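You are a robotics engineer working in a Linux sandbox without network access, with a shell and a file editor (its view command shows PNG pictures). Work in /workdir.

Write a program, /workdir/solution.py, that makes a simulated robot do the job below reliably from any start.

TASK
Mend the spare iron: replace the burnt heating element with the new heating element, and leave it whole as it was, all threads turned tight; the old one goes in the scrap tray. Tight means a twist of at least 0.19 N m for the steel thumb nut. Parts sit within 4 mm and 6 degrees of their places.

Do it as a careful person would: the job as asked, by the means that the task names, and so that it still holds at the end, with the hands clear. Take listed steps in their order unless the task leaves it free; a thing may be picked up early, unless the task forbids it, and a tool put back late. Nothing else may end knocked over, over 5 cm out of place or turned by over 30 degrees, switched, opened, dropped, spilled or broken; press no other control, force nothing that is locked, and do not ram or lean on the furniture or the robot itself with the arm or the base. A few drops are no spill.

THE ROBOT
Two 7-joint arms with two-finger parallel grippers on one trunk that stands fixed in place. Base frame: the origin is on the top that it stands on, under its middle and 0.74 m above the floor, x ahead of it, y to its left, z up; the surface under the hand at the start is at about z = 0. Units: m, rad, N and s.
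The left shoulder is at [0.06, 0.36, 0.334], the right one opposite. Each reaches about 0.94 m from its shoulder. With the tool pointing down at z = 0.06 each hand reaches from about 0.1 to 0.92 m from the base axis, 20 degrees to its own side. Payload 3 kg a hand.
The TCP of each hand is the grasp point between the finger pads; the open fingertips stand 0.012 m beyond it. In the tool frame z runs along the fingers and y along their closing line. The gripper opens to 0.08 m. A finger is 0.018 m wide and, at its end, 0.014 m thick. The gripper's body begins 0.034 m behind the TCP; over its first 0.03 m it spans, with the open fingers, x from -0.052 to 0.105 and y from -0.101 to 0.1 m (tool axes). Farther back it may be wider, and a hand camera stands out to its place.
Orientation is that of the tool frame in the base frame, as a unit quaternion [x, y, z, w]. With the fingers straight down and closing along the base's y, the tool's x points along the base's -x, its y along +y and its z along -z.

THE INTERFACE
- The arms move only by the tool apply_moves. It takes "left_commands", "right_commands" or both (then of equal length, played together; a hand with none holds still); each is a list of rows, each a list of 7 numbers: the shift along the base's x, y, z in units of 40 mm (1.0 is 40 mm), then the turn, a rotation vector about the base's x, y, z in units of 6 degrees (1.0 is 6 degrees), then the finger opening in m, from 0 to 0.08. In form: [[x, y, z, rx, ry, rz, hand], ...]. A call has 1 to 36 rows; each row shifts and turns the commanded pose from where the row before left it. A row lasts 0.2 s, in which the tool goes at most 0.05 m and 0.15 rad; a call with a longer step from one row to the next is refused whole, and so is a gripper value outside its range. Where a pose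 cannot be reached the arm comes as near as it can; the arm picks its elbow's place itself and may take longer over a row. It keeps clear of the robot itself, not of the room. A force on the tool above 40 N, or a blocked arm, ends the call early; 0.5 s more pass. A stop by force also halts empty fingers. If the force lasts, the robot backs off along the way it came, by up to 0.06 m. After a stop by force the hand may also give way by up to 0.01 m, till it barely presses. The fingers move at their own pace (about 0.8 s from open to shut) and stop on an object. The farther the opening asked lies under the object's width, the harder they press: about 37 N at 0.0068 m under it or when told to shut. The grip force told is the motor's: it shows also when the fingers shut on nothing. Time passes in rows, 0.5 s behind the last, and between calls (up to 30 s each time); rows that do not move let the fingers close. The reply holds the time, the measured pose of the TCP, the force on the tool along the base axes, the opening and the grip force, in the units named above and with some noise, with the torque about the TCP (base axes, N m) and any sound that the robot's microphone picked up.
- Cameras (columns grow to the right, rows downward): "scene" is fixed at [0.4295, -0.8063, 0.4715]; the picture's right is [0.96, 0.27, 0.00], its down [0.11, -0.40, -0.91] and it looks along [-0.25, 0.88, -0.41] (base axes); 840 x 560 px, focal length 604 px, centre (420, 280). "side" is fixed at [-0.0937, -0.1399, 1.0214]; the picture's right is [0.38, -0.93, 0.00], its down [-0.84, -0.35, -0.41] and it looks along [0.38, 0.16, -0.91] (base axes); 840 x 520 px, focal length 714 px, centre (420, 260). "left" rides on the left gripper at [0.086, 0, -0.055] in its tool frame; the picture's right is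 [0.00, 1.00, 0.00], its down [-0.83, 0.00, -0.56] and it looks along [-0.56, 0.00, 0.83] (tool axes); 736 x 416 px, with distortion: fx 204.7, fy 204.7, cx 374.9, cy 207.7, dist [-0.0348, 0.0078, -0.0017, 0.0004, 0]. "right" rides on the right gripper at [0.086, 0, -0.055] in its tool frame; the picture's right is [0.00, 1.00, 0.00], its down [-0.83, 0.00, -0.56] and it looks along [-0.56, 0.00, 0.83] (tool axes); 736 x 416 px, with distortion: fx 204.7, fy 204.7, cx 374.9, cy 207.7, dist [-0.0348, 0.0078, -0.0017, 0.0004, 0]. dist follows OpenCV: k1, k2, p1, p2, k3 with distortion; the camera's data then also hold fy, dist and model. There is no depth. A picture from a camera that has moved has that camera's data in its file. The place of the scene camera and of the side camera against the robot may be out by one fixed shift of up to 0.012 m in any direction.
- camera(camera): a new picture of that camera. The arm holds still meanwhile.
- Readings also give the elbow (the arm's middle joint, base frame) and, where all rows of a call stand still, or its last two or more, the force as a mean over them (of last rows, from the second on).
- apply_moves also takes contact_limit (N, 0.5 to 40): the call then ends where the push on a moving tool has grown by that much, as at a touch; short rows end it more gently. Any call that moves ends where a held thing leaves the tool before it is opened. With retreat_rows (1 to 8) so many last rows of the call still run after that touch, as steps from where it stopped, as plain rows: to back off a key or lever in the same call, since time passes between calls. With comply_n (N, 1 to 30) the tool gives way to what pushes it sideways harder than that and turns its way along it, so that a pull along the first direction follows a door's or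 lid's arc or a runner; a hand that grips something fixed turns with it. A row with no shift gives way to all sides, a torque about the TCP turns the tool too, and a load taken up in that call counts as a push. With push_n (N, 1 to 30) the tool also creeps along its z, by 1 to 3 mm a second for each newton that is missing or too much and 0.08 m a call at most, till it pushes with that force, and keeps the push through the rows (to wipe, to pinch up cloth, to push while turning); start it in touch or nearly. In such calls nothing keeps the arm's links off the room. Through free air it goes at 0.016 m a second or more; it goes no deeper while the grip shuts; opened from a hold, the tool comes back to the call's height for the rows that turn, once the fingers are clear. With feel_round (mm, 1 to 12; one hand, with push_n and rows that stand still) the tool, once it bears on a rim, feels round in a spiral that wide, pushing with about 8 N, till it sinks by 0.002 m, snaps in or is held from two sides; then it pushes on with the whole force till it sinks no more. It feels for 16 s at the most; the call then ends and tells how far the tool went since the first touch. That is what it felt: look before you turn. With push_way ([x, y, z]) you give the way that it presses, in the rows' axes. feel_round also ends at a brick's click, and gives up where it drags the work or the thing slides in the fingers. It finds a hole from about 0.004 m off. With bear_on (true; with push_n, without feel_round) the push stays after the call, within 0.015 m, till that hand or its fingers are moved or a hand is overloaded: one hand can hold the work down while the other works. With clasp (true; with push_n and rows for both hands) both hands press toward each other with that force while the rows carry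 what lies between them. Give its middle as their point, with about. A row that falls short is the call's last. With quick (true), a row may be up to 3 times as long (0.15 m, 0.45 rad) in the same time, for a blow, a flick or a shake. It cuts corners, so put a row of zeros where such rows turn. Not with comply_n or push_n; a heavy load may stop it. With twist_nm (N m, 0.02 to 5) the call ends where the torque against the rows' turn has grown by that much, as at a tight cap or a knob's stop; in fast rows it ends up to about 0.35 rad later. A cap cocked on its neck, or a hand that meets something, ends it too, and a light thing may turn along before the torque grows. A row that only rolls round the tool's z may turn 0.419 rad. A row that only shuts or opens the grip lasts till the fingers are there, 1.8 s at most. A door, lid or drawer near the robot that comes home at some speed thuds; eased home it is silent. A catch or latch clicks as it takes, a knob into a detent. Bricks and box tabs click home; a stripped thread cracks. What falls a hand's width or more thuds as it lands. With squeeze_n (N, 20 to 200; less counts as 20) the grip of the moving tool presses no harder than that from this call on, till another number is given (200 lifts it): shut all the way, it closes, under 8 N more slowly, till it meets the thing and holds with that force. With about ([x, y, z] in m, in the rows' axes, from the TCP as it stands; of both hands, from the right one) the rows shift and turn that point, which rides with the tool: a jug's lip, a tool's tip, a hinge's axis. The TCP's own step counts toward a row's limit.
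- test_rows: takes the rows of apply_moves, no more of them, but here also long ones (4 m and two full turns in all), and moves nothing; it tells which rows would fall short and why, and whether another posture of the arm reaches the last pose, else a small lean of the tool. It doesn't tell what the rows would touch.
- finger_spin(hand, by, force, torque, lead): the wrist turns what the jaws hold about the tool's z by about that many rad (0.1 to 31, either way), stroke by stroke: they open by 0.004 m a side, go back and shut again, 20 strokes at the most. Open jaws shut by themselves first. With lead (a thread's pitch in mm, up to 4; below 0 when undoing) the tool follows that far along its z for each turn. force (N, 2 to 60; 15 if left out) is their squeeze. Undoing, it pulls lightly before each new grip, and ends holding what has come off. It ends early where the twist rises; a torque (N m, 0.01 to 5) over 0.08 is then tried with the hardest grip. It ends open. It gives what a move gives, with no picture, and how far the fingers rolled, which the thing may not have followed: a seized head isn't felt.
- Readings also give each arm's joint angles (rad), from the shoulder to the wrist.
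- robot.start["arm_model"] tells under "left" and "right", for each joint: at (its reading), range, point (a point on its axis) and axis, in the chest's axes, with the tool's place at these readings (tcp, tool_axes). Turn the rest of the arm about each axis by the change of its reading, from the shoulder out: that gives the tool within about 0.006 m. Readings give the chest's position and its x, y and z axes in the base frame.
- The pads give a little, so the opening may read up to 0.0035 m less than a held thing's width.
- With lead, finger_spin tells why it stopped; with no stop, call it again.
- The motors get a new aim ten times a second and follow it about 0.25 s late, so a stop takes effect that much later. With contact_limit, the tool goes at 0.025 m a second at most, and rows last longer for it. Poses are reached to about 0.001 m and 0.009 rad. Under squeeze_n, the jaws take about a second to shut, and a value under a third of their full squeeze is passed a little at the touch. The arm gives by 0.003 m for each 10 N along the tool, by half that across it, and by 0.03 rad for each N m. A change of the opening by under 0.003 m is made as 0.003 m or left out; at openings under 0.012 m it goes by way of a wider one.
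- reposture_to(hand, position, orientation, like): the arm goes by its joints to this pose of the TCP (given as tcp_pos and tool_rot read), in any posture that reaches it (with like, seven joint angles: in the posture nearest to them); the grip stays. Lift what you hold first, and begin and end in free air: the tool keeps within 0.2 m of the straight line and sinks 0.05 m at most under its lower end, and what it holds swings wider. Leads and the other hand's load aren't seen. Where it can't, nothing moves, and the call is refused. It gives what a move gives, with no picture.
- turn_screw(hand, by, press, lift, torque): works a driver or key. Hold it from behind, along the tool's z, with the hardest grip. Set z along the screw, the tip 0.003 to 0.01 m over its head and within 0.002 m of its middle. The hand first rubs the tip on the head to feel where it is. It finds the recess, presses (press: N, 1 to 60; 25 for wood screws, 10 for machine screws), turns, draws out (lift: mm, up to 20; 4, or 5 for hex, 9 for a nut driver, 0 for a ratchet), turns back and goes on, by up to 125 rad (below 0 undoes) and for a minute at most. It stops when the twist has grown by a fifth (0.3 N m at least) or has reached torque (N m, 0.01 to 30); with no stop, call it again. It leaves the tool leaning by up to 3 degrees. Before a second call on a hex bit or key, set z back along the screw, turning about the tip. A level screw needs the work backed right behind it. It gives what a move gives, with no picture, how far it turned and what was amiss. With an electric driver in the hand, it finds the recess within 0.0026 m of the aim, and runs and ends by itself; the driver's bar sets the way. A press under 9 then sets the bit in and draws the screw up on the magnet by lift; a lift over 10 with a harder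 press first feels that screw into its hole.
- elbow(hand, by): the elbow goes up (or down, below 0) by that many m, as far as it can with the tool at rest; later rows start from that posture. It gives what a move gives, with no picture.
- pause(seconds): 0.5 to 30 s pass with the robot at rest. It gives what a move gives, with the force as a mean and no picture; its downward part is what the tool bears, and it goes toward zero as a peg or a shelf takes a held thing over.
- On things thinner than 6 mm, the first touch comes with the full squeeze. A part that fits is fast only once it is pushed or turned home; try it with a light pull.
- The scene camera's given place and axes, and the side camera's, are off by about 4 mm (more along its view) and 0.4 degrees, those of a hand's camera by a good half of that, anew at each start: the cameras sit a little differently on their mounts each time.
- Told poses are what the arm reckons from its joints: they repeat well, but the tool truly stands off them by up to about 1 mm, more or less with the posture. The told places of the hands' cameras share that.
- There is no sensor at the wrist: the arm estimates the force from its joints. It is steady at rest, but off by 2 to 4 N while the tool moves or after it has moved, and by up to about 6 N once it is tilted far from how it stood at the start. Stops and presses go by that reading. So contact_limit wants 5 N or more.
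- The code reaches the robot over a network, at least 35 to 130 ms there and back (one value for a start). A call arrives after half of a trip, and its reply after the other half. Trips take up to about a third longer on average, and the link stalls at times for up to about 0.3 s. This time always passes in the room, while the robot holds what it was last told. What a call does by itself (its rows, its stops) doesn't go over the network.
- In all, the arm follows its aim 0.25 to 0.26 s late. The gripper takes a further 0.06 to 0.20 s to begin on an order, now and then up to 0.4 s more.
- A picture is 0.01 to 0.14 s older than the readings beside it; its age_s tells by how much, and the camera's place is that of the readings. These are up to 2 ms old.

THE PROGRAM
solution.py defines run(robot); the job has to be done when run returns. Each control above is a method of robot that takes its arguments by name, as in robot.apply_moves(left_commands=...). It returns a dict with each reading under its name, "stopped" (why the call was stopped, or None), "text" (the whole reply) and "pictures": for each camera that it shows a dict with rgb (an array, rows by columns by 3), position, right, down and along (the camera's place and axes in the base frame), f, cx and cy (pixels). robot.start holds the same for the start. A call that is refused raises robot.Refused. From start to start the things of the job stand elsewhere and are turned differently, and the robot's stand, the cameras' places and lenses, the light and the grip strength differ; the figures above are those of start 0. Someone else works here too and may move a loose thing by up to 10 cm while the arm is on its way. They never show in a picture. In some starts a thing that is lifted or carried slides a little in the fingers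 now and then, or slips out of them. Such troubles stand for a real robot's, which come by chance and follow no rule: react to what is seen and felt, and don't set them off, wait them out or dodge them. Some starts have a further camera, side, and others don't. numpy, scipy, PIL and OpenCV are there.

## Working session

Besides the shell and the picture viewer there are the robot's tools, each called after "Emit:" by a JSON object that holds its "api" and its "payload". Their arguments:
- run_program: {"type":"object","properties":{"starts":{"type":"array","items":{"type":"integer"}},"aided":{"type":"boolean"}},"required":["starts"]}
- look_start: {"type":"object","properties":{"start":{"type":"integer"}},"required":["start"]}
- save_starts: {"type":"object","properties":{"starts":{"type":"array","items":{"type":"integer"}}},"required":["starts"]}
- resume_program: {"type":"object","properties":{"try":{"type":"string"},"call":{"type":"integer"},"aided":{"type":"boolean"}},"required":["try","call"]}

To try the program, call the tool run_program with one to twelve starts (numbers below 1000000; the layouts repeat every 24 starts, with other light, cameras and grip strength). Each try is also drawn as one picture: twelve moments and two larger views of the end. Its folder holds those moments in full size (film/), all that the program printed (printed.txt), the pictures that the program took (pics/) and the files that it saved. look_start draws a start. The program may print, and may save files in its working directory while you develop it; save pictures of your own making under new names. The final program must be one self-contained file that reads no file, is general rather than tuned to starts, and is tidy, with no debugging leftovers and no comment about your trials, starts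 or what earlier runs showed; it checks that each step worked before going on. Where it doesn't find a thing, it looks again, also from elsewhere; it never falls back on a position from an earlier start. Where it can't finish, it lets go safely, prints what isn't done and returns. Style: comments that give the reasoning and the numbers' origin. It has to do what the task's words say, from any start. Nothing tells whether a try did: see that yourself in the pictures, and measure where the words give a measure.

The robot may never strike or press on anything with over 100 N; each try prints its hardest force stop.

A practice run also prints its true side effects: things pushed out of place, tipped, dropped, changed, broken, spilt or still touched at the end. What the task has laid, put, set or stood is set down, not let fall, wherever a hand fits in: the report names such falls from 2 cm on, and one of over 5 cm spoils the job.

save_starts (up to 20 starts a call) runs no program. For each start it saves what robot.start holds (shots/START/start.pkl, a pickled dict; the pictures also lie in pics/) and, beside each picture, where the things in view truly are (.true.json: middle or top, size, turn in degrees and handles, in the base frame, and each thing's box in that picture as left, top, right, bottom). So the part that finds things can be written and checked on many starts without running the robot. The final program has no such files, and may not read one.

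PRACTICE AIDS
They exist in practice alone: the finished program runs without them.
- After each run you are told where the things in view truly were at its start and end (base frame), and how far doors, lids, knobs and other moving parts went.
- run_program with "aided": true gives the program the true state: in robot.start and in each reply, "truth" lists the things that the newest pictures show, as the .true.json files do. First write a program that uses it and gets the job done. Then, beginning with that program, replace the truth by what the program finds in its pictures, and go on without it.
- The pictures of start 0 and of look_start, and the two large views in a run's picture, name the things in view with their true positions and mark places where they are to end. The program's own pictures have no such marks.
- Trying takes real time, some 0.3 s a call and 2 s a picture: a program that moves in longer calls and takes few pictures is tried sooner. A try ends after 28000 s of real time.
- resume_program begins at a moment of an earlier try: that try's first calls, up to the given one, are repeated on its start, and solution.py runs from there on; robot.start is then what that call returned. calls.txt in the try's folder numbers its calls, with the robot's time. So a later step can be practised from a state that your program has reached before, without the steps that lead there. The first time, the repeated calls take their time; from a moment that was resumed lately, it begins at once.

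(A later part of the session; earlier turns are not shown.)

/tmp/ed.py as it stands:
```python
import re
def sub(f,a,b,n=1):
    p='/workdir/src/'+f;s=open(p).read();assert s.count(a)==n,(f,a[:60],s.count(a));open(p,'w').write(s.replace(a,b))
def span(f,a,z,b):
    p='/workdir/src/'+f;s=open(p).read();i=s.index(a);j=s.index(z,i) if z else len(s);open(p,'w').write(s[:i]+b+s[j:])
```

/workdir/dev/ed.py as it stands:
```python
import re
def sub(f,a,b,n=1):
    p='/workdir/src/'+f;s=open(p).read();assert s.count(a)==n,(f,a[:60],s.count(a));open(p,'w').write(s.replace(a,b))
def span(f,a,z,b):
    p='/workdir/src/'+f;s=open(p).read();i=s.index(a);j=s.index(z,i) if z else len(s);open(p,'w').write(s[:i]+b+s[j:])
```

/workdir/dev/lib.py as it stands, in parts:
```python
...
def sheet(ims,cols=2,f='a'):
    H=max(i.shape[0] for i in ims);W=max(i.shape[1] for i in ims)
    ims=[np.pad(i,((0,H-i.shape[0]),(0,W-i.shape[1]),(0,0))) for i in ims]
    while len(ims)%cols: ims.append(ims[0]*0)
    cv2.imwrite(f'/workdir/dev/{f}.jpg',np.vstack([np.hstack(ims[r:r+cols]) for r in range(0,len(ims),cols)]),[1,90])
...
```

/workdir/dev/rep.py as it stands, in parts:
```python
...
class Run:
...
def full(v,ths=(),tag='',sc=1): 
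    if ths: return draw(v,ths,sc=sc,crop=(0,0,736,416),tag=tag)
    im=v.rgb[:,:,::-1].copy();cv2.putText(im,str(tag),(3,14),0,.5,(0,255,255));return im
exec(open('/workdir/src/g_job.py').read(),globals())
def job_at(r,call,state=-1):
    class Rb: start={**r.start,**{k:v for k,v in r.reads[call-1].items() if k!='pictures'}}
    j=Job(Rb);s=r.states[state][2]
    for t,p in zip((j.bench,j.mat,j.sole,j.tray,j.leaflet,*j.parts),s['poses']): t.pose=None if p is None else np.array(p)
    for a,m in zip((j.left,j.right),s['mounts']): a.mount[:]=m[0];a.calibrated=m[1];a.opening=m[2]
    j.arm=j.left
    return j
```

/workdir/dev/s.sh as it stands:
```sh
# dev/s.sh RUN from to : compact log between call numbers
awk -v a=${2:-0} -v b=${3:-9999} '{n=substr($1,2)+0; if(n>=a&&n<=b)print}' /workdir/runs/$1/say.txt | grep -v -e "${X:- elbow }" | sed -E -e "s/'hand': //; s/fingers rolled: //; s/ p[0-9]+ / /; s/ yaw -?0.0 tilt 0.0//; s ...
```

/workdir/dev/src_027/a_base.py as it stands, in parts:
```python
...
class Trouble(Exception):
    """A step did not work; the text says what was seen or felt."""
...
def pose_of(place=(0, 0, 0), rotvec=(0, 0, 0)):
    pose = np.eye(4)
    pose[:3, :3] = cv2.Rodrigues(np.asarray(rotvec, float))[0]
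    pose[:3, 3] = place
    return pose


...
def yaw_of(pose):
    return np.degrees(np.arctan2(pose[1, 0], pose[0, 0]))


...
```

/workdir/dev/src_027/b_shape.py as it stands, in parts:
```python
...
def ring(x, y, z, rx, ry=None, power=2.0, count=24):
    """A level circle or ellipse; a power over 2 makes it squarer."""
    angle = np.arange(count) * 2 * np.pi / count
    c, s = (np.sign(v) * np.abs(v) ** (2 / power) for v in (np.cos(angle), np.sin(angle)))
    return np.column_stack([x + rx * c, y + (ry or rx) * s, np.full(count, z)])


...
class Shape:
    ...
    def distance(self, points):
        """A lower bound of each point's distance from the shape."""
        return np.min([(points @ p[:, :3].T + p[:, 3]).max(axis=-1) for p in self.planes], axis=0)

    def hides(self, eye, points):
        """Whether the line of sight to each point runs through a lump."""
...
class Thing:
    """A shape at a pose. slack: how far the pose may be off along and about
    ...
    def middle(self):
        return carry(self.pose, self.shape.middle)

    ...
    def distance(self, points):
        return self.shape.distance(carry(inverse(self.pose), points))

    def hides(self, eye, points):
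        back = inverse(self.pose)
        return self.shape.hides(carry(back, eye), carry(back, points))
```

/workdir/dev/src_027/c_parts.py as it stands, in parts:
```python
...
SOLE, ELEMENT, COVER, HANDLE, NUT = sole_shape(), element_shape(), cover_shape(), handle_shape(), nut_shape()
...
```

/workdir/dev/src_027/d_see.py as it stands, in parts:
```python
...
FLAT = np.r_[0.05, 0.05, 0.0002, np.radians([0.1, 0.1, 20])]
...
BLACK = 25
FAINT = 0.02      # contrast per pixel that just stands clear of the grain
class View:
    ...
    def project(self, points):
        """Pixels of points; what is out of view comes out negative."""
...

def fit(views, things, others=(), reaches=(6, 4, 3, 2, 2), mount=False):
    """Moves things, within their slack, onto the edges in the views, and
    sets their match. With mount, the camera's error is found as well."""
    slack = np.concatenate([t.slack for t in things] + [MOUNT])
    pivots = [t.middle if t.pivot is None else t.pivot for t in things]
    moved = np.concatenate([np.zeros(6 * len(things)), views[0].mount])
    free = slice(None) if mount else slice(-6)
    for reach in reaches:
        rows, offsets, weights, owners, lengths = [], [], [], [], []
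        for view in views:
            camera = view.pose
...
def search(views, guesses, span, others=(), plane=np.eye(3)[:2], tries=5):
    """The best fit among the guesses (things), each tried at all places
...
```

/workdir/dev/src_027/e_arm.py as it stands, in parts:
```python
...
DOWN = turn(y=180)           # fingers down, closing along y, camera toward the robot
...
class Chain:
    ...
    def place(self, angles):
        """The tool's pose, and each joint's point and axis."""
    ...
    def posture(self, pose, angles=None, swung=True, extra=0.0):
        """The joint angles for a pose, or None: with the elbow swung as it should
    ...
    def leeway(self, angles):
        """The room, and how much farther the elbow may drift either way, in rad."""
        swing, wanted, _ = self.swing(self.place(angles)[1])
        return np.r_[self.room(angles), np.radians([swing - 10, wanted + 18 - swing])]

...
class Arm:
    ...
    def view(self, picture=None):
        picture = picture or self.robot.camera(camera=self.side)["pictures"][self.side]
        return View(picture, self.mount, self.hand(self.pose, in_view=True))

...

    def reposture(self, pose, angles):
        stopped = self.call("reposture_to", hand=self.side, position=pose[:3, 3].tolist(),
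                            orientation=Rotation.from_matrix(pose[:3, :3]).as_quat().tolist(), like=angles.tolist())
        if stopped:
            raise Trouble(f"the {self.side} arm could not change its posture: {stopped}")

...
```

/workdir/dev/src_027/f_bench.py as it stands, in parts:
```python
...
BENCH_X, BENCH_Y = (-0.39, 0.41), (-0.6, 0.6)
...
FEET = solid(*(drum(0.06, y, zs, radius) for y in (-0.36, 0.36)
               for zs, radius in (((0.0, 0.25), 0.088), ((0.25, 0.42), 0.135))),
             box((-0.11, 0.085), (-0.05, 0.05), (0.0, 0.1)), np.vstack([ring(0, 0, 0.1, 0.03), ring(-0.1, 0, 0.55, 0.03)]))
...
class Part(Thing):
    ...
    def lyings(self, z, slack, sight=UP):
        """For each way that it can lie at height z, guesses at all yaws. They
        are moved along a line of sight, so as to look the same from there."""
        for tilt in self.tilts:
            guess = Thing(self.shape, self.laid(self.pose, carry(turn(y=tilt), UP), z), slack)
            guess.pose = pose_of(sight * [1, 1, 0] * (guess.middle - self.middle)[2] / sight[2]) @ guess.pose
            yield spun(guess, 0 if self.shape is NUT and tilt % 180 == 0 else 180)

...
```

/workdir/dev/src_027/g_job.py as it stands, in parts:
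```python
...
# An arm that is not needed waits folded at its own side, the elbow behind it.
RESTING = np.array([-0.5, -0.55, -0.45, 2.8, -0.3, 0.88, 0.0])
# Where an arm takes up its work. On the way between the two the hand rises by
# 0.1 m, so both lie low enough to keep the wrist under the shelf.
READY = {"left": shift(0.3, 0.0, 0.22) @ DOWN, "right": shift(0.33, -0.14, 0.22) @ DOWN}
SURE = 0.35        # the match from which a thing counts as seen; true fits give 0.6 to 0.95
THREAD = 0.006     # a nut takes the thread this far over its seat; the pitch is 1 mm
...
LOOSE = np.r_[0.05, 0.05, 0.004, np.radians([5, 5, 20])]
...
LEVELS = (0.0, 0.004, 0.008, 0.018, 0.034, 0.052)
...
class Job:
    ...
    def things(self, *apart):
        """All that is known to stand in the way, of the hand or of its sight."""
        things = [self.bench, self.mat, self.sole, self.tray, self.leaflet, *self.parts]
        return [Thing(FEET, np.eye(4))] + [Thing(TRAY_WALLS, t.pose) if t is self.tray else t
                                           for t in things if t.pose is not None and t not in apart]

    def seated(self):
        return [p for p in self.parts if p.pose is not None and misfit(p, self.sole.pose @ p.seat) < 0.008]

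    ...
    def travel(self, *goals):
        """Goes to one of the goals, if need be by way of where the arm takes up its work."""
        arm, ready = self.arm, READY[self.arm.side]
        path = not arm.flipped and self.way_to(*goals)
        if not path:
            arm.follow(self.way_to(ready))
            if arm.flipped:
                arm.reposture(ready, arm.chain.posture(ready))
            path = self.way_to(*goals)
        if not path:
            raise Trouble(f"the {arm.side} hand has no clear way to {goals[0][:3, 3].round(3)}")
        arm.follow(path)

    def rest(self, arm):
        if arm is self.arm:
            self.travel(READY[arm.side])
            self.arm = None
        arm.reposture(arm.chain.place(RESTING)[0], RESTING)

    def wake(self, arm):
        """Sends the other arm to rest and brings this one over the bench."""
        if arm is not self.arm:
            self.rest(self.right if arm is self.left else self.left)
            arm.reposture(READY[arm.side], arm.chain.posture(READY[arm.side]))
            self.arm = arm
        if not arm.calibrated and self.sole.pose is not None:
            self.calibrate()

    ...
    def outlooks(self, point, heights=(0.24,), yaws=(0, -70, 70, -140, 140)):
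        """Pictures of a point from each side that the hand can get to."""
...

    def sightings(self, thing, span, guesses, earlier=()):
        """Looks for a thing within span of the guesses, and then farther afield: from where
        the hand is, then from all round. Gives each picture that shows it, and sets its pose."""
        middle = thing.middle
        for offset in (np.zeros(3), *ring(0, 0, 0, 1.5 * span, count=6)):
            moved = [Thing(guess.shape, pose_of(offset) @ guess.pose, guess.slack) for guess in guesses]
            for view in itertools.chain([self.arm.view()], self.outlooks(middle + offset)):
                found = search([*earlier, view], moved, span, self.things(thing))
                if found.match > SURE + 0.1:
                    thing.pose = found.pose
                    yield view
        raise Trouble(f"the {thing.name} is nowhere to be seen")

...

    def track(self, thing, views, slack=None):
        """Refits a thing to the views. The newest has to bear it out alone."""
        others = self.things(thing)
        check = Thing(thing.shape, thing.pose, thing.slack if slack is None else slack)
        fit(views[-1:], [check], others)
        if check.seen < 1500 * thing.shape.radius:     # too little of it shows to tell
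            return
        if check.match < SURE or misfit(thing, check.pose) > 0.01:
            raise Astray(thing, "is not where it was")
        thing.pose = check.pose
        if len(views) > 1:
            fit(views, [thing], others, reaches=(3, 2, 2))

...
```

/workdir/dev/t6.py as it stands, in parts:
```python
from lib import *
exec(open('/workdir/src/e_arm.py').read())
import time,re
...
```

```bash
cd /workdir; python3 - <<'E'
import sys;sys.path.insert(0,'dev')
from ed import *
sub('g_job.py','''RESTING = np.array([-0.5, -0.55, -0.45, 2.8, -0.3, 0.88, 0.0])
''','''RESTING = np.array([-0.5, -0.55, -0.45, 2.8, -0.3, 0.88, 0.0])
# A shoulder bulges along its second joint's axis. The left wrist works close by
# the right shoulder, so that goes on to turn its bulge out of the way.
RESTS = {"left": [RESTING], "right": [RESTING, np.array([0.6, -0.83, -1.27, 2.54, -0.89, 1.12, 0.57])]}
''')
sub('g_job.py','''        arm.reposture(arm.chain.place(RESTING)[0], RESTING)
''','''        for angles in RESTS[arm.side]:
            arm.reposture(angles)
''')
sub('g_job.py','''            arm.reposture(READY[arm.side], arm.chain.posture(READY[arm.side]))
            self.arm = arm
''','''            for angles in RESTS[arm.side][:-1] + [arm.chain.posture(READY[arm.side])]:
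                arm.reposture(angles)
            self.arm = arm
''')
sub('g_job.py','arm.reposture(ready, arm.chain.posture(ready))','arm.reposture(arm.chain.posture(ready))')
sub('e_arm.py','''    def reposture(self, pose, angles):
''','''    def reposture(self, angles):
        pose = self.chain.place(angles)[0]
''')
sub('e_arm.py','[swing - 10, wanted + 18 - swing]','[swing - max(10, wanted - 20), wanted + 18 - swing]')
E
cat dev/lib.py | sed -n 1,60p; cat > dev/t40.py <<'E'
import sys
sys.path.insert(0,'/workdir/dev')
from rep import *
ims=[]
for name,lo,hi,true,false in (('027_start19',194,200,(.406,-.057,.009),(.2255,.064,.049)),('027_start13',396,400,(.354,.161,.009),(.2965,-.0196,.0128)),('027_start4',182,190,(.159,.431,.009),(.2766,.3374,.016))):
    r=Run(name)
    ps=[p for p in range(1,len(r.pics)) if lo<=r.pics[p][0]<=hi]
    for p in ps[:1]+ps[-1:]:
        v=r.view(p);im=full(v,tag=f'{name} p{p}')
        for x,c in((true,(0,255,0)),(false,(0,0,255))):
            q=v.project(np.array(x));cv2.circle(im,tuple(int(u) for u in q),26,c,1)
        ims.append(im)
cv2.imwrite('/workdir/dev/a.jpg',np.vstack([np.hstack(ims[i:i+2]) for i in range(0,len(ims),2)]))
E
python3 dev/t40.py
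```

```text
import sys,glob,pickle
sys.path.insert(0,'/workdir/dev')
from geo import shot,start,things
exec(''.join(open(f).read() for f in sorted(glob.glob('/workdir/src/[a-f]_*.py'))),globals())
CAMT=np.eye(4);CAMT[:3]=np.column_stack([[0,1,0],[-0.8269,0,-0.5624],[-0.5624,0,0.8269],[0.085,0.0003,-0.0559]])
def mkview(c,mount,w=None):
    if w is None: w=c.get('rep',{}).get('left_gripper_width',0.05)
    v=View(c,mount,None); v.tool=v.told@inverse(CAMT)
    ls=gripper(w); ls=ls[3:]
    v.hand=Thing(Shape([(l,UNSEEN,UNSEEN) for l in ls],spacing=1),v.tool); v.rgb=c['rgb']; return v
COL={ANY:(0,255,255),DARK:(0,255,0),BRIGHT:(255,255,0),RED:(255,0,0),BRASS:(255,0,255)}
def draw(v,ths,others=(),sc=3,crop=None,pad=12,tag=''):
    E=[v.edges(t,[o for o in (*ths,*others) if o is not t]) for t in ths]
    px=np.vstack([e[1] for e in E]);lk=np.concatenate([e[3] for e in E])
    if crop is None:
        if len(px)==0: crop=(0,0,736,416)
        else: crop=(*np.maximum(px.min(0)-pad,0).astype(int),*np.minimum(px.max(0)+pad,[736,416]).astype(int))
    if sc>20: sc=sc/max(crop[2]-crop[0],crop[3]-crop[1])
    im=cv2.resize(v.rgb[crop[1]:crop[3],crop[0]:crop[2],::-1],None,fx=sc,fy=sc,interpolation=cv2.INTER_CUBIC)
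    im=(255*(im/255.)**0.75).astype(np.uint8)
    for p,l in zip(px,lk):
        q=((p-crop[:2]+.5)*sc-.5); cv2.circle(im,(int(round(q[0])),int(round(q[1]))),1,COL[l],-1)
    cv2.putText(im,str(tag),(3,14),0,.5,(0,255,255))
    return im
def sheet(ims,cols=2,f='a'):
    H=max(i.shape[0] for i in ims);W=max(i.shape[1] for i in ims)
    ims=[np.pad(i,((0,H-i.shape[0]),(0,W-i.shape[1]),(0,0))) for i in ims]
    while len(ims)%cols: ims.append(ims[0]*0)
    cv2.imwrite(f'/workdir/dev/{f}.jpg',np.vstack([np.hstack(ims[r:r+cols]) for r in range(0,len(ims),cols)]),[1,90])
def ortho(v,pose,xs,ys,z,res=0.0003,grid=0.01):
    # rows = x, cols = y in the frame `pose`
    X,Y=np.meshgrid(np.arange(xs[0],xs[1],res),np.arange(ys[0],ys[1],res),indexing='ij')
    px=v.project(carry(pose,np.stack([X,Y,X*0+z],-1))).astype(np.float32)
    im=cv2.remap(v.rgb[:,:,::-1].copy(),px,None,cv2.INTER_CUBIC); im=(255*(im/255.)**0.7).astype(np.uint8)
    for x in np.arange(np.ceil(xs[0]/grid),xs[1]/grid):
        for y in np.arange(np.ceil(ys[0]/grid),ys[1]/grid):
            cv2.circle(im,(int(round((y*grid-ys[0])/res)),int(round((x*grid-xs[0])/res))),2 if x%5==0 and y%5==0 else 1,(0,0,255) if x==0 or y==0 else (0,255,0),-1)
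    return im
def show(T): return np.round(T[:3,3]*1000,1).tolist(),np.round(np.degrees(rotvec_of(T)),2).tolist()
```

View /workdir/dev/a.jpg

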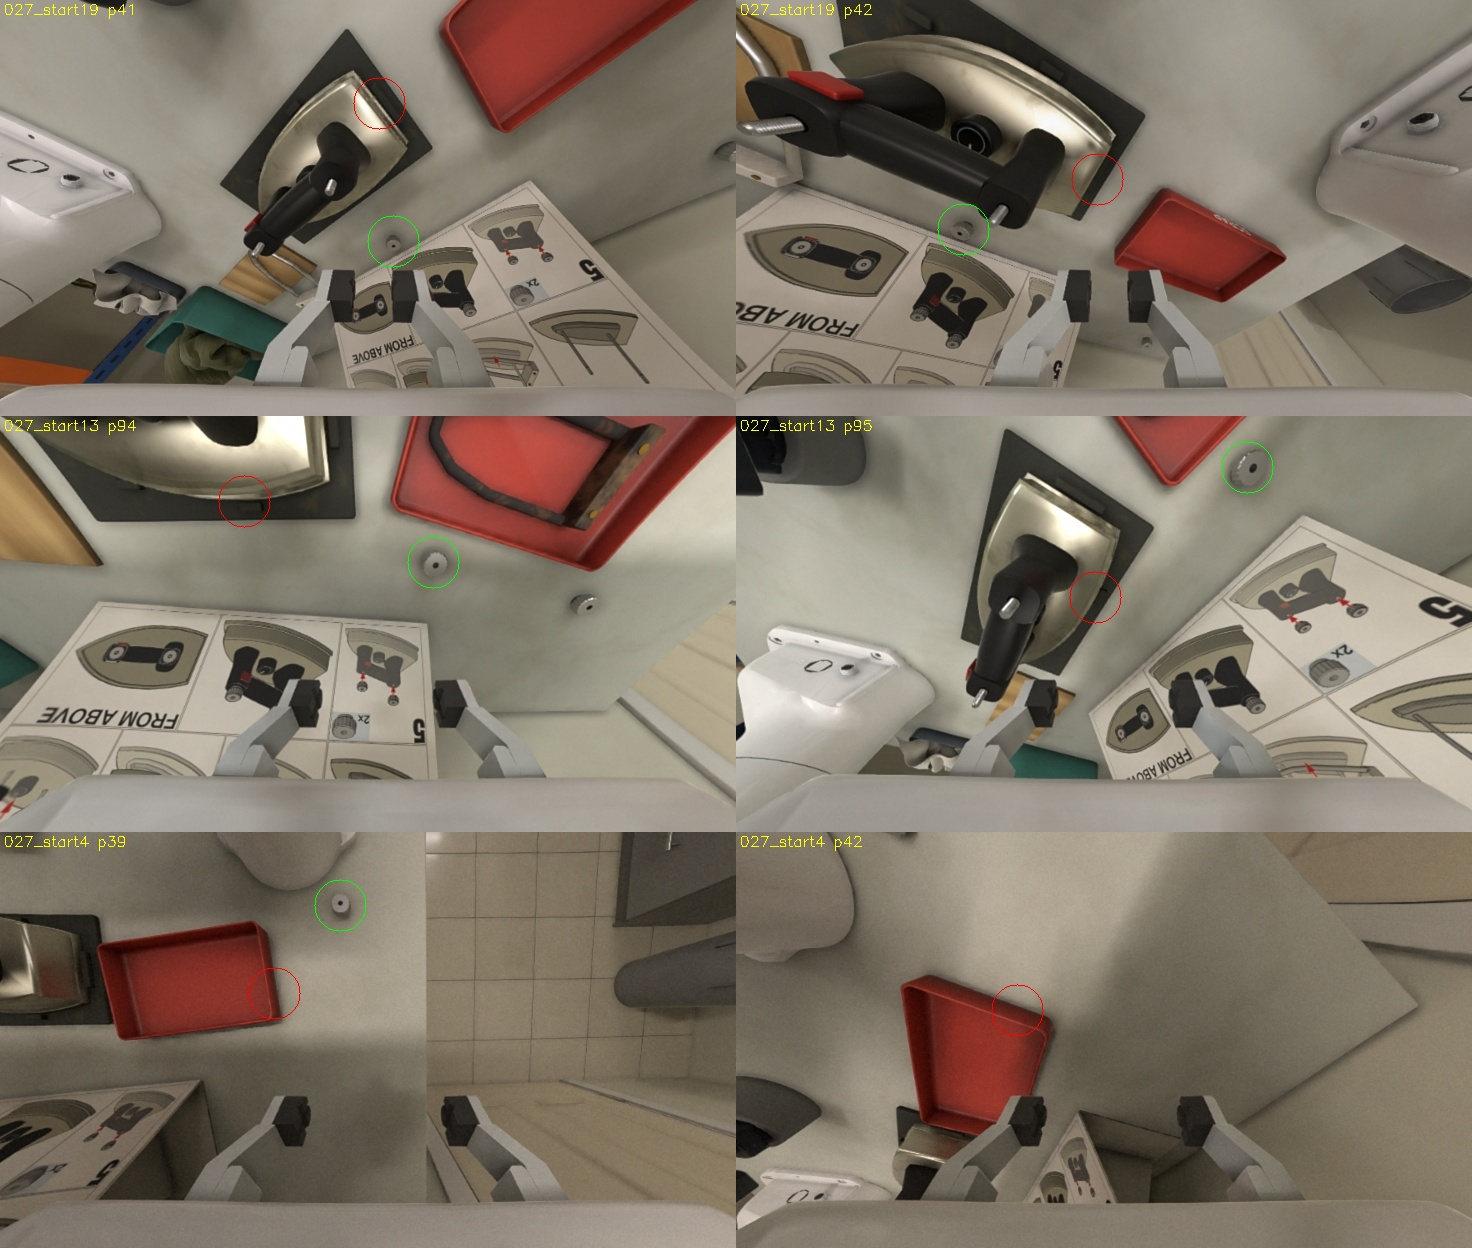

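```bash
cd /workdir; cat > dev/t41.py <<'E'
# collect nut candidates (true/false) in saved pictures
import sys,random
sys.path.insert(0,'/workdir/dev')
from rep import *
def scene(r,p):
    n=r.pics[p][0]
    k=max([i for i,s in enumerate(r.states) if s[2]['call']<=n],default=0)
    return job_at(r,n,k)
def true_nuts(v): return [t for t in v.truth if t['name']=='steel thumb nut']
if __name__=='__main__':
  for name in ('027_start8','027_start12','027_start19','027_start13','027_start4','027_start20','027_start2','027_start9','027_start15','027_start16','027_start7','027_start10'):
    r=Run(name);o=[]
    for p in range(1,len(r.pics)):
        n,h,st=r.pics[p]
        ts=[t for t in st.get('truth',[]) if t['name']=='steel thumb nut' and t['centre'][2]<.03]
        if ts and st[h+'_tcp_pos'][2]>.09 and (st[h+'_finger_force']<5):o.append(f"{p}"+''.join(f"({t['tilt']})" for t in ts if t['tilt']))
    print(name,' '.join(o))
  print(ts)
E
python3 dev/t41.py; W=150 sh dev/s.sh 027_start8 94 122 | grep -v 'span 0.01'
```

```text
027_start8 22(90) 23(90) 24(90) 25(90) 26(90) 27(90) 28(90) 29(90)
027_start12 28(90) 29(90)
027_start19 28 29 30 31 32 33 34 35 36 37 38 39 41 42 43 45 46
027_start13 30 31 32 33 34 35 36 37 38 39 40 41 45 46 49 50 54 55 60 61 69 70 71 79 80 81 82 90 91 92 94 95
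027_start4 28 29 35 39 40 41 42
027_start20 22 23 24 25 26 27 28 29 30 31 32 33 37 38 41 42 46 47 52 53 54 55 56 62 66 67 73 81 82 83 91 92 93 94 102 103 104 111 112 113 114 115 116 117 118 119 120 121 122 123 124 125 126 127 128 131 132
027_start2 26 27 28 29 30 31 32 33 34 35 36 37 41 42 45 46 50 51 56 57 58 59 60 63 64 70 78 79 80 88 89 90 91 99 100 101 108 109 110 111 112 113 114 115 116 117 118 119 120 121 122 123 124 125
027_start9 24 25 26 27 28 29 30 31 32 33 34 35 39 40 43 44 48 49 54 55 56 57 58 64 72 73 74 82 83 84 85 93 94 95 102 103 104 105 106 107 108 109 110 111 112 113 114 115 116 117
027_start15 28 29 30 31 32 33 34 35 36 37 38 39 43 44 47 48 53 58 59 60 61 62 72 80 81 82 90 91 92 93 101 102 103 110 111 112 113 114 115 116 117 118 119 120 121 122 123 124 125 126 127
027_start16 26 27 28 29 30 31 32 33 34 35 36 37 41 42 45 46 50 51 56 57 58 59 60 66 74 75 76 84 85 86 87 95 96 97 104 105 106 107 108 109 110 111 112 113 114 115 116 117 118 119 120 121
027_start7 23 24 25 26 27 28 29 30 31 32 33 34 35 36 37 38 39 40 41 42 43 44 45 46 47 48 49 50 51 52 56 57 60 61 66 71 72 73 74 75 81 89 90 91 99 100 101 102 110 111 112
027_start10 26 27 28 29 30 31 32 33 34 35 36 37 41 42 44 45 46 50 51 54 55 56 61 64 65 66 73 74 78 79 85
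[{'name': 'steel thumb nut', 'centre': [0.489, 0.348, 0.009], 'size': [0.026, 0.025, 0.017], 'yaw': -17.0, 'tilt': 0, 'foot_top_z': [0.0, 0.017]}, {'name': 'steel thumb nut', 'centre': [0.443, 0.318, 0.009], 'size': [0.026, 0.025, 0.017], 'yaw': -169.0, 'tilt': 0, 'foot_top_z': [0.0, 0.017]}]
[95 472s] {squeeze_n: 200} p=[0.38 0.1876 0.1554] F=[-0.7 -0.1 -0.5] w=0.05 STOP= heard: thud
[95 472s] DROPPED rear nut lean 35 from [0.376 0.186 0.148]
[95 472s] !! bring: Astray the rear nut is not in the fingers
[95 472s] == recover rear nut cpu 32
[98 477s] search span 0.15 n 73 cpu 10.1 match 0.42 seen 75 at [338.0 183.0 31.0] yaw 11 tilt 90
[102 491s] search span 0.15 n 73 cpu 12.4 match 0.51 seen 121 at [388.0 80.0 64.0] yaw 159 tilt 58
[106 518s] search span 0.15 n 73 cpu 11.2 match 0.52 seen 122 at [244.0 134.0 65.0] yaw 12 tilt 58
[108 532s] found part rear nut at [232.5 119.2 45.9] yaw 11.0 tilt 62.8 ERR [-126.5 51.2 33.9] Ttilt 90
[108 532s] == bring rear nut cpu 82
[108 532s] plan rear nut cpu 1.1 left grip [38]
[114 552s] !! track: Astray the rear nut is not where it was
[114 552s] == recover rear nut cpu 83
[119 560s] search span 0.15 n 73 cpu 13.2 match 0.62 seen 213 at [163.0 -2.0 65.0] yaw 180 tilt 93
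[121 577s] found part rear nut at [166.3 -39.0 13.0] yaw -179.5 tilt 92.8 ERR [-68.7 101.0 -121.0]
[121 577s] == bring rear nut cpu 105
[121 577s] !! plan: Trouble neither hand can take the rear nut where it lies
[121 577s] == let_go cpu 105
```

```bash
cd /workdir; cat > dev/t42.py <<'E'
import sys
sys.path.insert(0,'/workdir/dev')
from t41 import *
ims=[]
for name,ps in (('027_start8',range(22,30)),('027_start12',(28,29)),('027_start19',(41,42,43,45,46)),('027_start13',(94,95)),('027_start20',range(111,120))):
    r=Run(name)
    for p in ps:
        v=r.view(p)
        for t in true_nuts(v):
            q=v.project(np.array(t['centre']))
            if q[0]<0 or t['centre'][2]>.03 or (name[-2:] in('19','13') and t['centre'][1]>.2):continue
            im=cv2.getRectSubPix(v.rgb[:,:,::-1].copy(),(50,50),tuple(map(float,q)));im=cv2.resize(im,(180,180),interpolation=cv2.INTER_CUBIC)
            cv2.putText(im,f"{name[9:]} p{p} {np.linalg.norm(v.pose[:3,3]-t['centre']):.2f}",(3,14),0,.45,(0,255,255));ims.append(im)
sheet(ims[:28],7)
E
python3 dev/t42.py
```

```text
(no output)
```

View /workdir/dev/a.jpg

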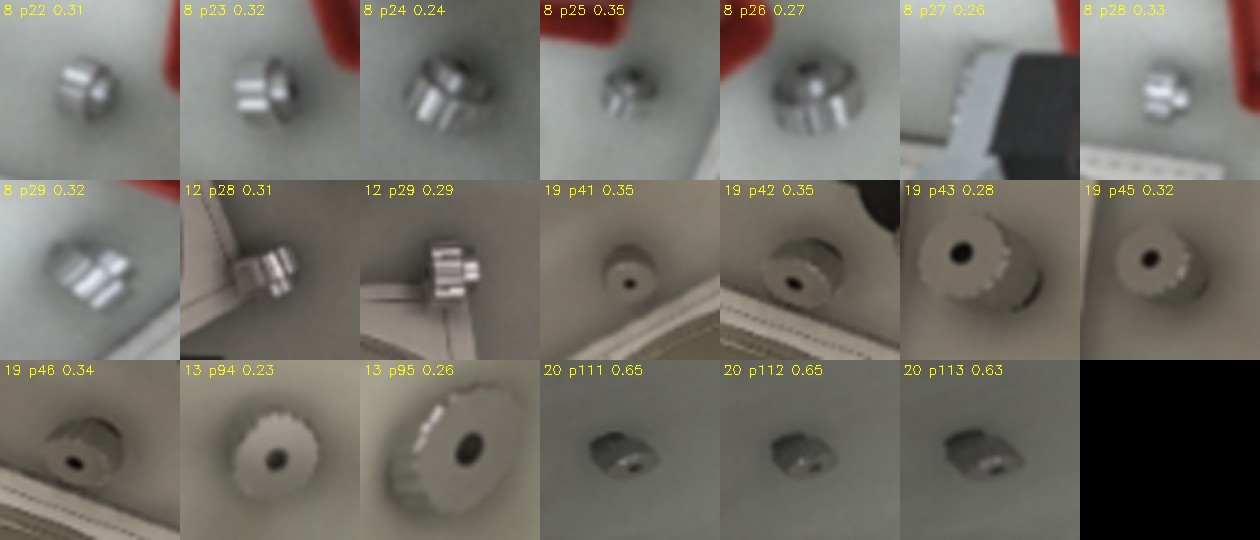

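```bash
cd /workdir; cat > dev/t43.py <<'E'
import sys,time
sys.path.insert(0,'/workdir/dev')
from t41 import *
def specks(view, known, middle, span=0.3, dbg=None):
    step=0.0015
    ticks=np.arange(-span,span,step)
    grid=np.dstack([*np.meshgrid(middle[0]+ticks,middle[1]+ticks),np.full((len(ticks),)*2,0.01)])
    pixels=view.project(grid).astype(np.float32)
    level=cv2.remap(np.log(view.colour.mean(axis=2)+BLACK),pixels,None,cv2.INTER_LINEAR)
    coarse=grid[1::2,1::2].reshape(-1,3)
    free=pixels[1::2,1::2,0].ravel()>0
    eye=view.pose[:3,3]
    for thing in (view.hand,*known):
        pick=np.flatnonzero(free)
        free[pick]=~thing.hides(eye,coarse[pick]+(coarse[pick]-eye)*0.06)
    free=cv2.resize(free.reshape(len(ticks)//2,-1).astype(np.float32),level.shape,interpolation=cv2.INTER_NEAREST)
    free=cv2.erode(free,np.ones((9,9)))
    gx,gy=(cv2.Sobel(level,cv2.CV_32F,*d,scale=1/8) for d in((1,0),(0,1)))
    w=free/(gx*gx+gy*gy+FAINT**2)
    def blur(a,s):return cv2.GaussianBlur(a,(0,0),s/step)
    t=np.dstack([gx*gx+gy*gy,gx*gx-gy*gy,2*gx*gy])*w[...,None]
    a=blur(t,0.009)
    score=a[...,0]-np.hypot(a[...,1],a[...,2])-1.0*blur(t[...,0],0.025)
    peak=(score==cv2.dilate(score,np.ones((15,15))))&(score>0.0)
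    o=np.argsort(-score[peak])
    if dbg is not None: dbg+= [level,free,score]
    return grid[peak][o],score[peak][o]
if __name__=='__main__':
    random.seed(1);ims=[]
    cases=[('027_start8',range(22,30)),('027_start12',(28,29)),('027_start19',(28,41,42,43,45,46)),('027_start13',(30,40,60,79,90,94,95)),('027_start4',(39,40,41)),('027_start20',(22,62,102,104,131)),('027_start2',(26,56,99,108)),('027_start9',(24,54,102)),('027_start15',(28,58,110)),('027_start16',(26,56,104)),('027_start7',(23,71,110)),('027_start10',(26,54,85))]
    for name,ps in cases:
        r=Run(name)
        for p in ps:
            v=r.view(p);j=scene(r,p)
            ts=[t for t in true_nuts(v) if t['centre'][2]<.03]
            known=j.things(*j.nuts)+[j.tray]+[n for n in j.nuts if n in j.seated()]
            t0=time.time();dbg=[]
            mid=v.tool[:3,3]
            P,S=specks(v,known,mid,dbg=dbg)
            lab=[any(np.linalg.norm((x-t['centre'])[:2])<.014 for t in ts) for x in P]
            ds=[round(float(np.linalg.norm(v.pose[:3,3]-t['centre'])),2) for t in ts if np.abs(np.array(t['centre'])-mid)[:2].max()<.28]
            print(name[4:],p,f'{time.time()-t0:.1f}s',ds,' '.join(f"{'*' if l else ''}{s:.2f}" for s,l in list(zip(S,lab))[:6]))
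            if (name[9:],p) in (('8',22),('12',28),('19',41),('13',94)):
                l,f,s=dbg;im=np.dstack([np.exp(l)-25]*3)*(0.5+0.5*f[...,None])*1.4;im[...,2]+=s.clip(0)*600;ims.append(im.clip(0,255).astype(np.uint8))
    sheet(ims,4)
E
OMP_NUM_THREADS=1 python3 dev/t43.py
```

```text
start8 22 0.5s [0.31] *0.38 0.05 0.04 0.02 0.02 0.02
start8 23 0.4s [0.32] *0.31 0.03 0.02 0.00 0.00 0.00
start8 24 0.3s [0.24] *0.39 0.04 0.03 0.02 0.02 0.02
start8 25 0.3s [0.35] *0.34 0.02 0.02 0.02 0.02 0.01
start8 26 0.3s [0.27] *0.31 0.01 0.01 0.01 0.00 0.00
start8 27 0.3s [0.26] 0.09 0.07 0.03 0.02 0.01 0.01
start8 28 0.4s [0.33] *0.35 0.05 0.03 0.01 0.01 0.01
start8 29 0.3s [0.32] *0.39 0.34 0.03 0.03 0.02 0.02
start12 28 0.3s [0.31] *0.33 0.17 0.05 0.04 0.03 0.01
start12 29 0.3s [0.29] *0.38 0.12 0.06 0.05 0.05 0.02
start19 28 0.3s [] 0.19 0.17 0.16 0.11 0.10 0.07
start19 41 0.3s [0.35] *0.36 0.07 0.07 0.02 0.01 0.01
start19 42 0.3s [0.35] 0.36 *0.36 0.17 0.10 0.06 0.03
start19 43 0.3s [0.28] *0.28 0.10 0.04 0.03 0.02 0.02
start19 45 0.2s [0.32] *0.28 0.07 0.03 0.02 0.01 0.01
start19 46 0.3s [0.34] *0.30 0.28 0.14 0.10 0.04 0.02
start13 30 0.3s [] 0.18 0.16 0.13 0.11 0.10 0.02
start13 40 0.3s [] 0.17 0.13 0.13 0.12 0.12 0.11
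start13 60 0.3s [0.28] 0.23 0.18 0.17 0.16 0.01 0.01
start13 79 0.2s [0.26] *0.32 0.17 0.17 0.13 0.04 0.02
start13 90 0.3s [0.26] 0.12 0.08 0.03 0.02 0.02 0.01
start13 94 0.3s [0.35, 0.23] *0.36 *0.36 0.07 0.06 0.05 0.03
start13 95 0.3s [0.26] *0.32 0.20 0.03 0.02 0.01 0.01
start4 39 0.5s [0.33] *0.38 0.20 0.18 0.18 0.17 0.17
start4 40 0.4s [0.29] 0.06 0.06 0.05 0.04 0.03 0.03
start4 41 0.5s [0.31] 0.22 0.21 0.20 0.18 0.17 0.14
start20 22 0.4s [] 0.21 0.17 0.17 0.12 0.12 0.10
start20 62 0.3s [] 0.19 0.16 0.14 0.08 0.02 0.02
start20 102 0.3s [] 0.17 0.03 0.01 0.00 0.00 0.00
start20 104 0.3s [] 0.25 0.17 0.13 0.12 0.10 0.08
start20 131 0.4s [0.23] *0.45 0.22 0.22 0.20 0.18 0.16
start2 26 0.4s [0.33] *0.37 0.26 0.19 0.11 0.11 0.10
start2 56 0.3s [0.25, 0.29] 0.19 0.14 0.13 0.04 0.04 0.02
start2 99 0.3s [0.22, 0.27] 0.06 0.06 0.03 0.01 0.01 0.01
start2 108 0.3s [0.33] *0.39 0.28 0.16 0.15 0.11 0.10
start9 24 0.3s [] 0.16 0.14 0.12 0.12 0.11 0.10
start9 54 0.3s [] 0.20 0.16 0.12 0.10 0.08 0.02
start9 102 0.4s [] 0.27 0.13 0.13 0.10 0.09 0.08
start15 28 0.3s [] 0.23 0.20 0.19 0.18 0.13 0.10
start15 58 0.3s [] 0.22 0.10 0.07 0.03 0.02 0.01
start15 110 0.4s [] 0.23 0.20 0.16 0.13 0.12 0.12
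start16 26 0.3s [] 0.17 0.14 0.13 0.12 0.11 0.10
start16 56 0.3s [] 0.22 0.17 0.09 0.05 0.04 0.03
start16 104 0.3s [] 0.26 0.13 0.13 0.12 0.11 0.11
start7 23 0.3s [] 0.23 0.20 0.15 0.12 0.10 0.06
start7 71 0.2s [0.28] 0.19 0.14 0.13 0.06 0.05 0.01
start7 110 0.3s [0.25] 0.32 0.17 0.16 0.12 0.11 0.11
start10 26 0.3s [] 0.25 0.13 0.12 0.11 0.09 0.09
start10 54 0.3s [0.28, 0.26] 0.40 0.08 0.05 0.05 0.04 0.03
start10 85 0.2s [] 0.21 0.20 0.19 0.18 0.16 0.14
```

View /workdir/dev/a.jpg

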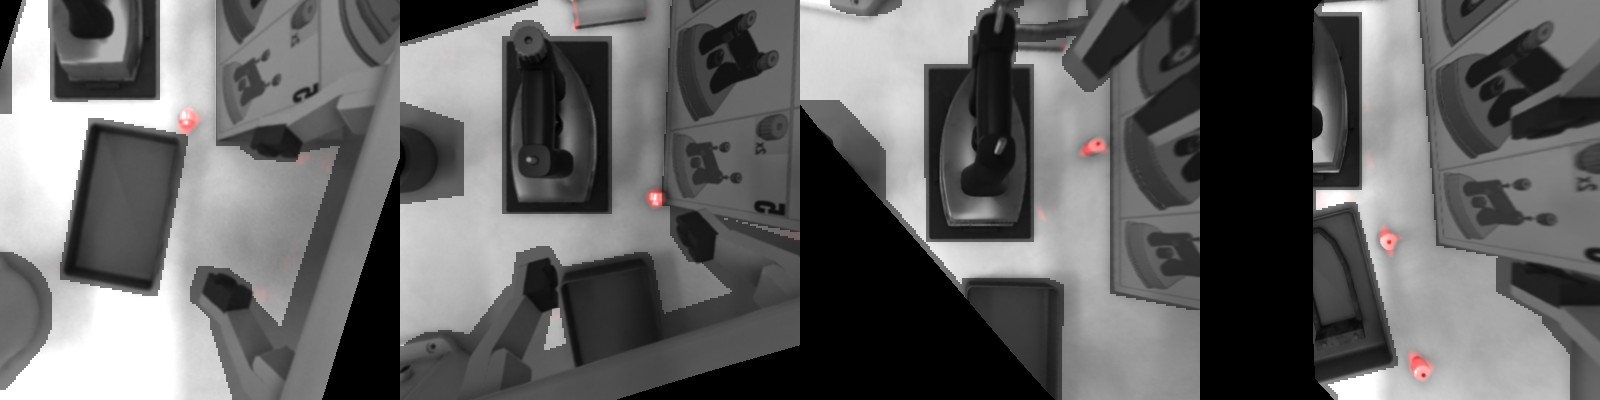

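```bash
cd /workdir; cat dev/x3.py; cat dev/build.sh; python3 - <<'E'
import sys;sys.path.insert(0,'dev')
from ed import *
sub('d_see.py','''

def fit(views, things,''','''
    def specks(self, middle, known):
        """Where small things lie on the bench within 0.3 m of a point, the plainest first.
        A nut is as grey as the bench, so the far bolder edges of known things are blanked out."""
        cell = 0.0015
        ticks = np.arange(-200, 200) * cell
        grid = np.dstack([*np.meshgrid(middle[0] + ticks, middle[1] + ticks), np.zeros((400, 400))])
        pixels = self.project(grid).astype(np.float32)
        level = cv2.remap(np.log(self.colour.mean(axis=2) + BLACK), pixels, None, cv2.INTER_LINEAR)
        free = pixels[::2, ::2, 0] > 0
        for thing in (self.hand, *known):
            free[free] = ~thing.hides(self.pose[:3, 3], grid[::2, ::2][free])
        gx, gy = (cv2.Sobel(level, cv2.CV_32F, *d, scale=1 / 8) for d in ((1, 0), (0, 1)))
        weight = cv2.erode(np.kron(free, np.ones((2, 2))), np.ones((9, 9))) / (gx * gx + gy * gy + FAINT ** 2)
        edges = np.dstack([gx * gx + gy * gy, gx * gx - gy * gy, 2 * gx * gy]) * weight[..., None]
        within, around = (cv2.GaussianBlur(edges, (0, 0), reach / cell) for reach in (0.009, 0.025))
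        # Edges that run every way within a nut's radius, and few round about.
        # Nuts give 0.28 to 0.45, the corners of other things mostly under 0.2.
        score = within[..., 0] - np.hypot(within[..., 1], within[..., 2]) - around[..., 0]
        peak = (score == cv2.dilate(score, np.ones((15, 15)))) & (score > 0.2)
        return grid[peak][np.argsort(-score[peak])]


def fit(views, things,''')
span('g_job.py','    def sightings(','    def track(','''    def tour(self, thing, span):
        """Pictures of where a thing was, and then of places farther afield, with their
        offsets: from where the hand is, then from all round. The thing is lost if they run out."""
        middle = thing.middle
        for offset in (np.zeros(3), *ring(0, 0, 0, 1.5 * span, count=6)):
            for view in itertools.chain([self.arm.view()], self.outlooks(middle + offset)):
                yield offset, view
        raise Trouble(f"the {thing.name} is nowhere to be seen")

    def sightings(self, thing, span, guesses, earlier=()):
        """Looks for a thing within span of the guesses. Gives each picture that shows it, and sets its pose."""
        for offset, view in self.tour(thing, span):
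            moved = [Thing(guess.shape, pose_of(offset) @ guess.pose, guess.slack) for guess in guesses]
            found = search([*earlier, view], moved, span, self.things(thing))
            if found.match > SURE + 0.1:
                thing.pose = found.pose
                yield view

    def glimpses(self, nut):
        """The same for a nut, which from afar is only a speck. No speck is given more than twice."""
        given = np.empty((0, 3))
        for _, view in self.tour(nut, 0.15):
            for speck in view.specks(self.arm.pose[:3, 3], self.things(nut, self.mat)):
                x, y, _ = speck - self.bench.pose[:3, 3]
                # The bolts of the robot's own feet look much like nuts.
                if (BENCH_X[0] < x < BENCH_X[1] and BENCH_Y[0] < y < BENCH_Y[1] and FEET.distance(speck) > 0.05
                        and np.sum(np.linalg.norm(given - speck, axis=1) < 0.02) < 2):
                    given, sight = np.vstack([given, speck]), speck - view.pose[:3, 3]
                    nut.pose = pose_of(speck + sight * nut.shape.radius / 2 / sight[2] - nut.shape.middle)
                    yield view

    def find(self, thing, span, guesses, earlier=()):
        return next(self.sightings(thing, span, guesses, earlier))

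    def find_part(self, part):
        """Finds a part that may lie any way up, on anything. Two looks from close by,
        from other sides, have to bear out the first; they also tell the height."""
        guesses = [Thing(part.shape, part.pose, LOOSE)]
        guesses += [guess for z in LEVELS[1::2] for way in part.lyings(z, LOOSE) for guess in way]
        for view in self.glimpses(part) if part.shape is NUT else self.sightings(part, 0.15, guesses):
            yaws = sorted(range(-150, 91, 30), key=lambda yaw: abs(abs(yaw - yaw_of(self.arm.pose @ DOWN)) - 45))
            heights = part.middle[2] + min(4 * part.shape.radius, 0.11) + np.array([0.0, 0.04, 0.09, 0.14])
            views = [view, *itertools.islice(self.outlooks(part.middle, heights, yaws), 2)][-2:]
            sight = part.middle - view.pose[:3, 3]
            ways = [way for z in LEVELS for slack in (FLAT, LOOSE) for way in part.lyings(z, slack, sight)]
            fits = [search(views, way, 0.01, self.things(part), tries=2)
                    for way in ways + [[Thing(part.shape, part.pose, LOOSE)]]]
            # More freedom always fits a little better, so it has to be clearly better.
            best = max(fits, key=lambda thing: thing.match + 0.03 * (thing.slack is FLAT))
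            if best.match > SURE + 0.15:
                part.pose = best.pose
                return

''')
E
cat > dev/t44.py <<'E'
import sys,time
sys.path.insert(0,'/workdir/dev')
from t41 import *
cases=[('027_start8',range(22,30)),('027_start12',(28,29)),('027_start19',(28,41,42,43,45,46)),('027_start13',(30,79,94,95)),('027_start4',(39,40,41)),('027_start20',(22,102,104,131)),('027_start2',(26,108)),('027_start9',(24,102)),('027_start15',(28,110)),('027_start16',(26,104)),('027_start7',(23,110)),('027_start10',(26,54,85))]
for name,ps in cases:
    r=Run(name)
    for p in ps:
        v=r.view(p);j=scene(r,p)
        ts=[t for t in true_nuts(v) if t['centre'][2]<.03]
        known=j.things(*j.nuts,j.mat)+[n for n in j.nuts if n in j.seated()]
        o=[]
        for s in v.specks(v.tool[:3,3],known):
            x,y,_=s-j.bench.pose[:3,3]
            if BENCH_X[0] < x < BENCH_X[1] and BENCH_Y[0] < y < BENCH_Y[1] and FEET.distance(s) > 0.05:
                sight=s-v.pose[:3,3];q=s+sight*NUT.radius/2/sight[2]
                d=min([np.linalg.norm((q-t['centre'])[:2]) for t in ts],default=1)
                o.append(f'*{d*1000:.0f}' if d<.02 else f'({x:.2f},{y:.2f})')
        print(name[4:],p,' '.join(o),end=' | ')
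    print()
E
OMP_NUM_THREADS=1 python3 dev/t44.py
```

```text
# ---- practice only: let parts go in mid-air, to try finding and standing up fallen parts
DROPS = {4: ['rear nut', 'rear nut', 'front nut', 'front nut', 'handle'],
         8: ['rear nut', 'front nut', 'handle', 'handle'],
         10: ['handle', 'cover', 'burnt element', 'new element'],
         12: ['rear nut', 'rear nut', 'rear nut', 'front nut', 'handle']}
SIGNS = {4: [0.4626, 0.1467, 0.3244], 8: [0.4107, -0.001, 0.2985], 10: [0.4095, 0.0338, 0.3283], 12: [0.3984, 0.0996, 0.405]}
_put, _mend, _bring = Job.put, Job.mend, Job.bring


def mend(j):
    i = [k for k, v in SIGNS.items() if np.abs(np.subtract(v, j.start['left_tcp_pos'])).max() < 0.002]
    j.drops = list(DROPS[i[0]]) if i else None
    j.rng = np.random.default_rng(i[0] if i else 0)
    say(f"drops {j.drops}")
    _mend(j)


def put(j, goals):
    arm = j.arm
    if j.drops and j.drops[0] == arm.part.name and arm.grip in arm.part.grips:
        j.drops.pop(0)
        a, b = arm.pose, goals[0][0].pose @ goals[0][1] @ arm.hold.pose
        if np.linalg.norm((a - b)[:2, 3]) < 0.2:
            a = j.sole.pose @ shift(z=0.15)
        for _ in range(30):
            p = a[:3, 3] + (b - a)[:3, 3] * j.rng.uniform(0.45, 1.0) + j.rng.normal(size=3) * 0.02
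            lean = j.rng.choice([-1, 1]) * j.rng.uniform(25, 50) * (1 if arm.part.shape in (NUT, HANDLE) else 0.2)
            yaw = yaw_of(arm.pose @ DOWN)
            path = j.way_to(shift(p[0], p[1], j.rng.uniform(0.13, 0.19)) @ turn(z=yaw) @ (turn(x=lean * 0.8) if arm.part.shape is HANDLE else turn(y=lean)) @ DOWN)
            if path:
                break
        arm.follow(path)
        part = arm.forget()
        arm.jaws(0.05)
        say(f"DROPPED {part.name} lean {lean:.0f} from {np.round(part.middle, 3)}")
        raise Astray(part, "is not in the fingers")
    return _put(j, goals)


def bring(j, part, goals, near):
    _bring(j, part, goals, near)
    if j.drops == []:
        raise Trouble("experiment over")


Job.put, Job.mend, Job.bring = put, mend, bring
# dev/build.sh final | dev [extra.py]
cd /workdir
cat src/[a-z]_*.py > solution.py
if [ "$1" = dev ]; then cat dev/wrap.py $2 >> solution.py; fi
python3 -m py_compile solution.py && wc -l solution.py
start8 22 *5 | start8 23 *2 | start8 24 *6 | start8 25 *1 | start8 26 *2 | start8 27 (-0.08,0.12) (-0.07,0.03) | start8 28 *6 | start8 29 *7 (-0.01,-0.19) | 
start12 28 *1 | start12 29 *2 | 
start19 28  | start19 41 *4 | start19 42 (0.03,-0.18) *8 (0.28,0.34) | start19 43 *1 | start19 45 *1 | start19 46 *8 | 
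start13 30  | start13 79 *7 | start13 94 *4 *7 | start13 95 *2 (-0.08,-0.13) (0.12,-0.18) | 
start4 39  | start4 40  | start4 41  | 
start20 22  | start20 102 (-0.07,-0.13) | start20 104  | start20 131 *3 | 
start2 26 *4 | start2 108 *3 | 
start9 24  | start9 102  | 
start15 28 (0.11,-0.20) | start15 110 (0.11,-0.20) | 
start16 26  | start16 104  | 
start7 23 (-0.03,-0.31) | start7 110 (0.06,-0.17) | 
start10 26  | start10 54 (0.14,0.18) | start10 85  | 
```

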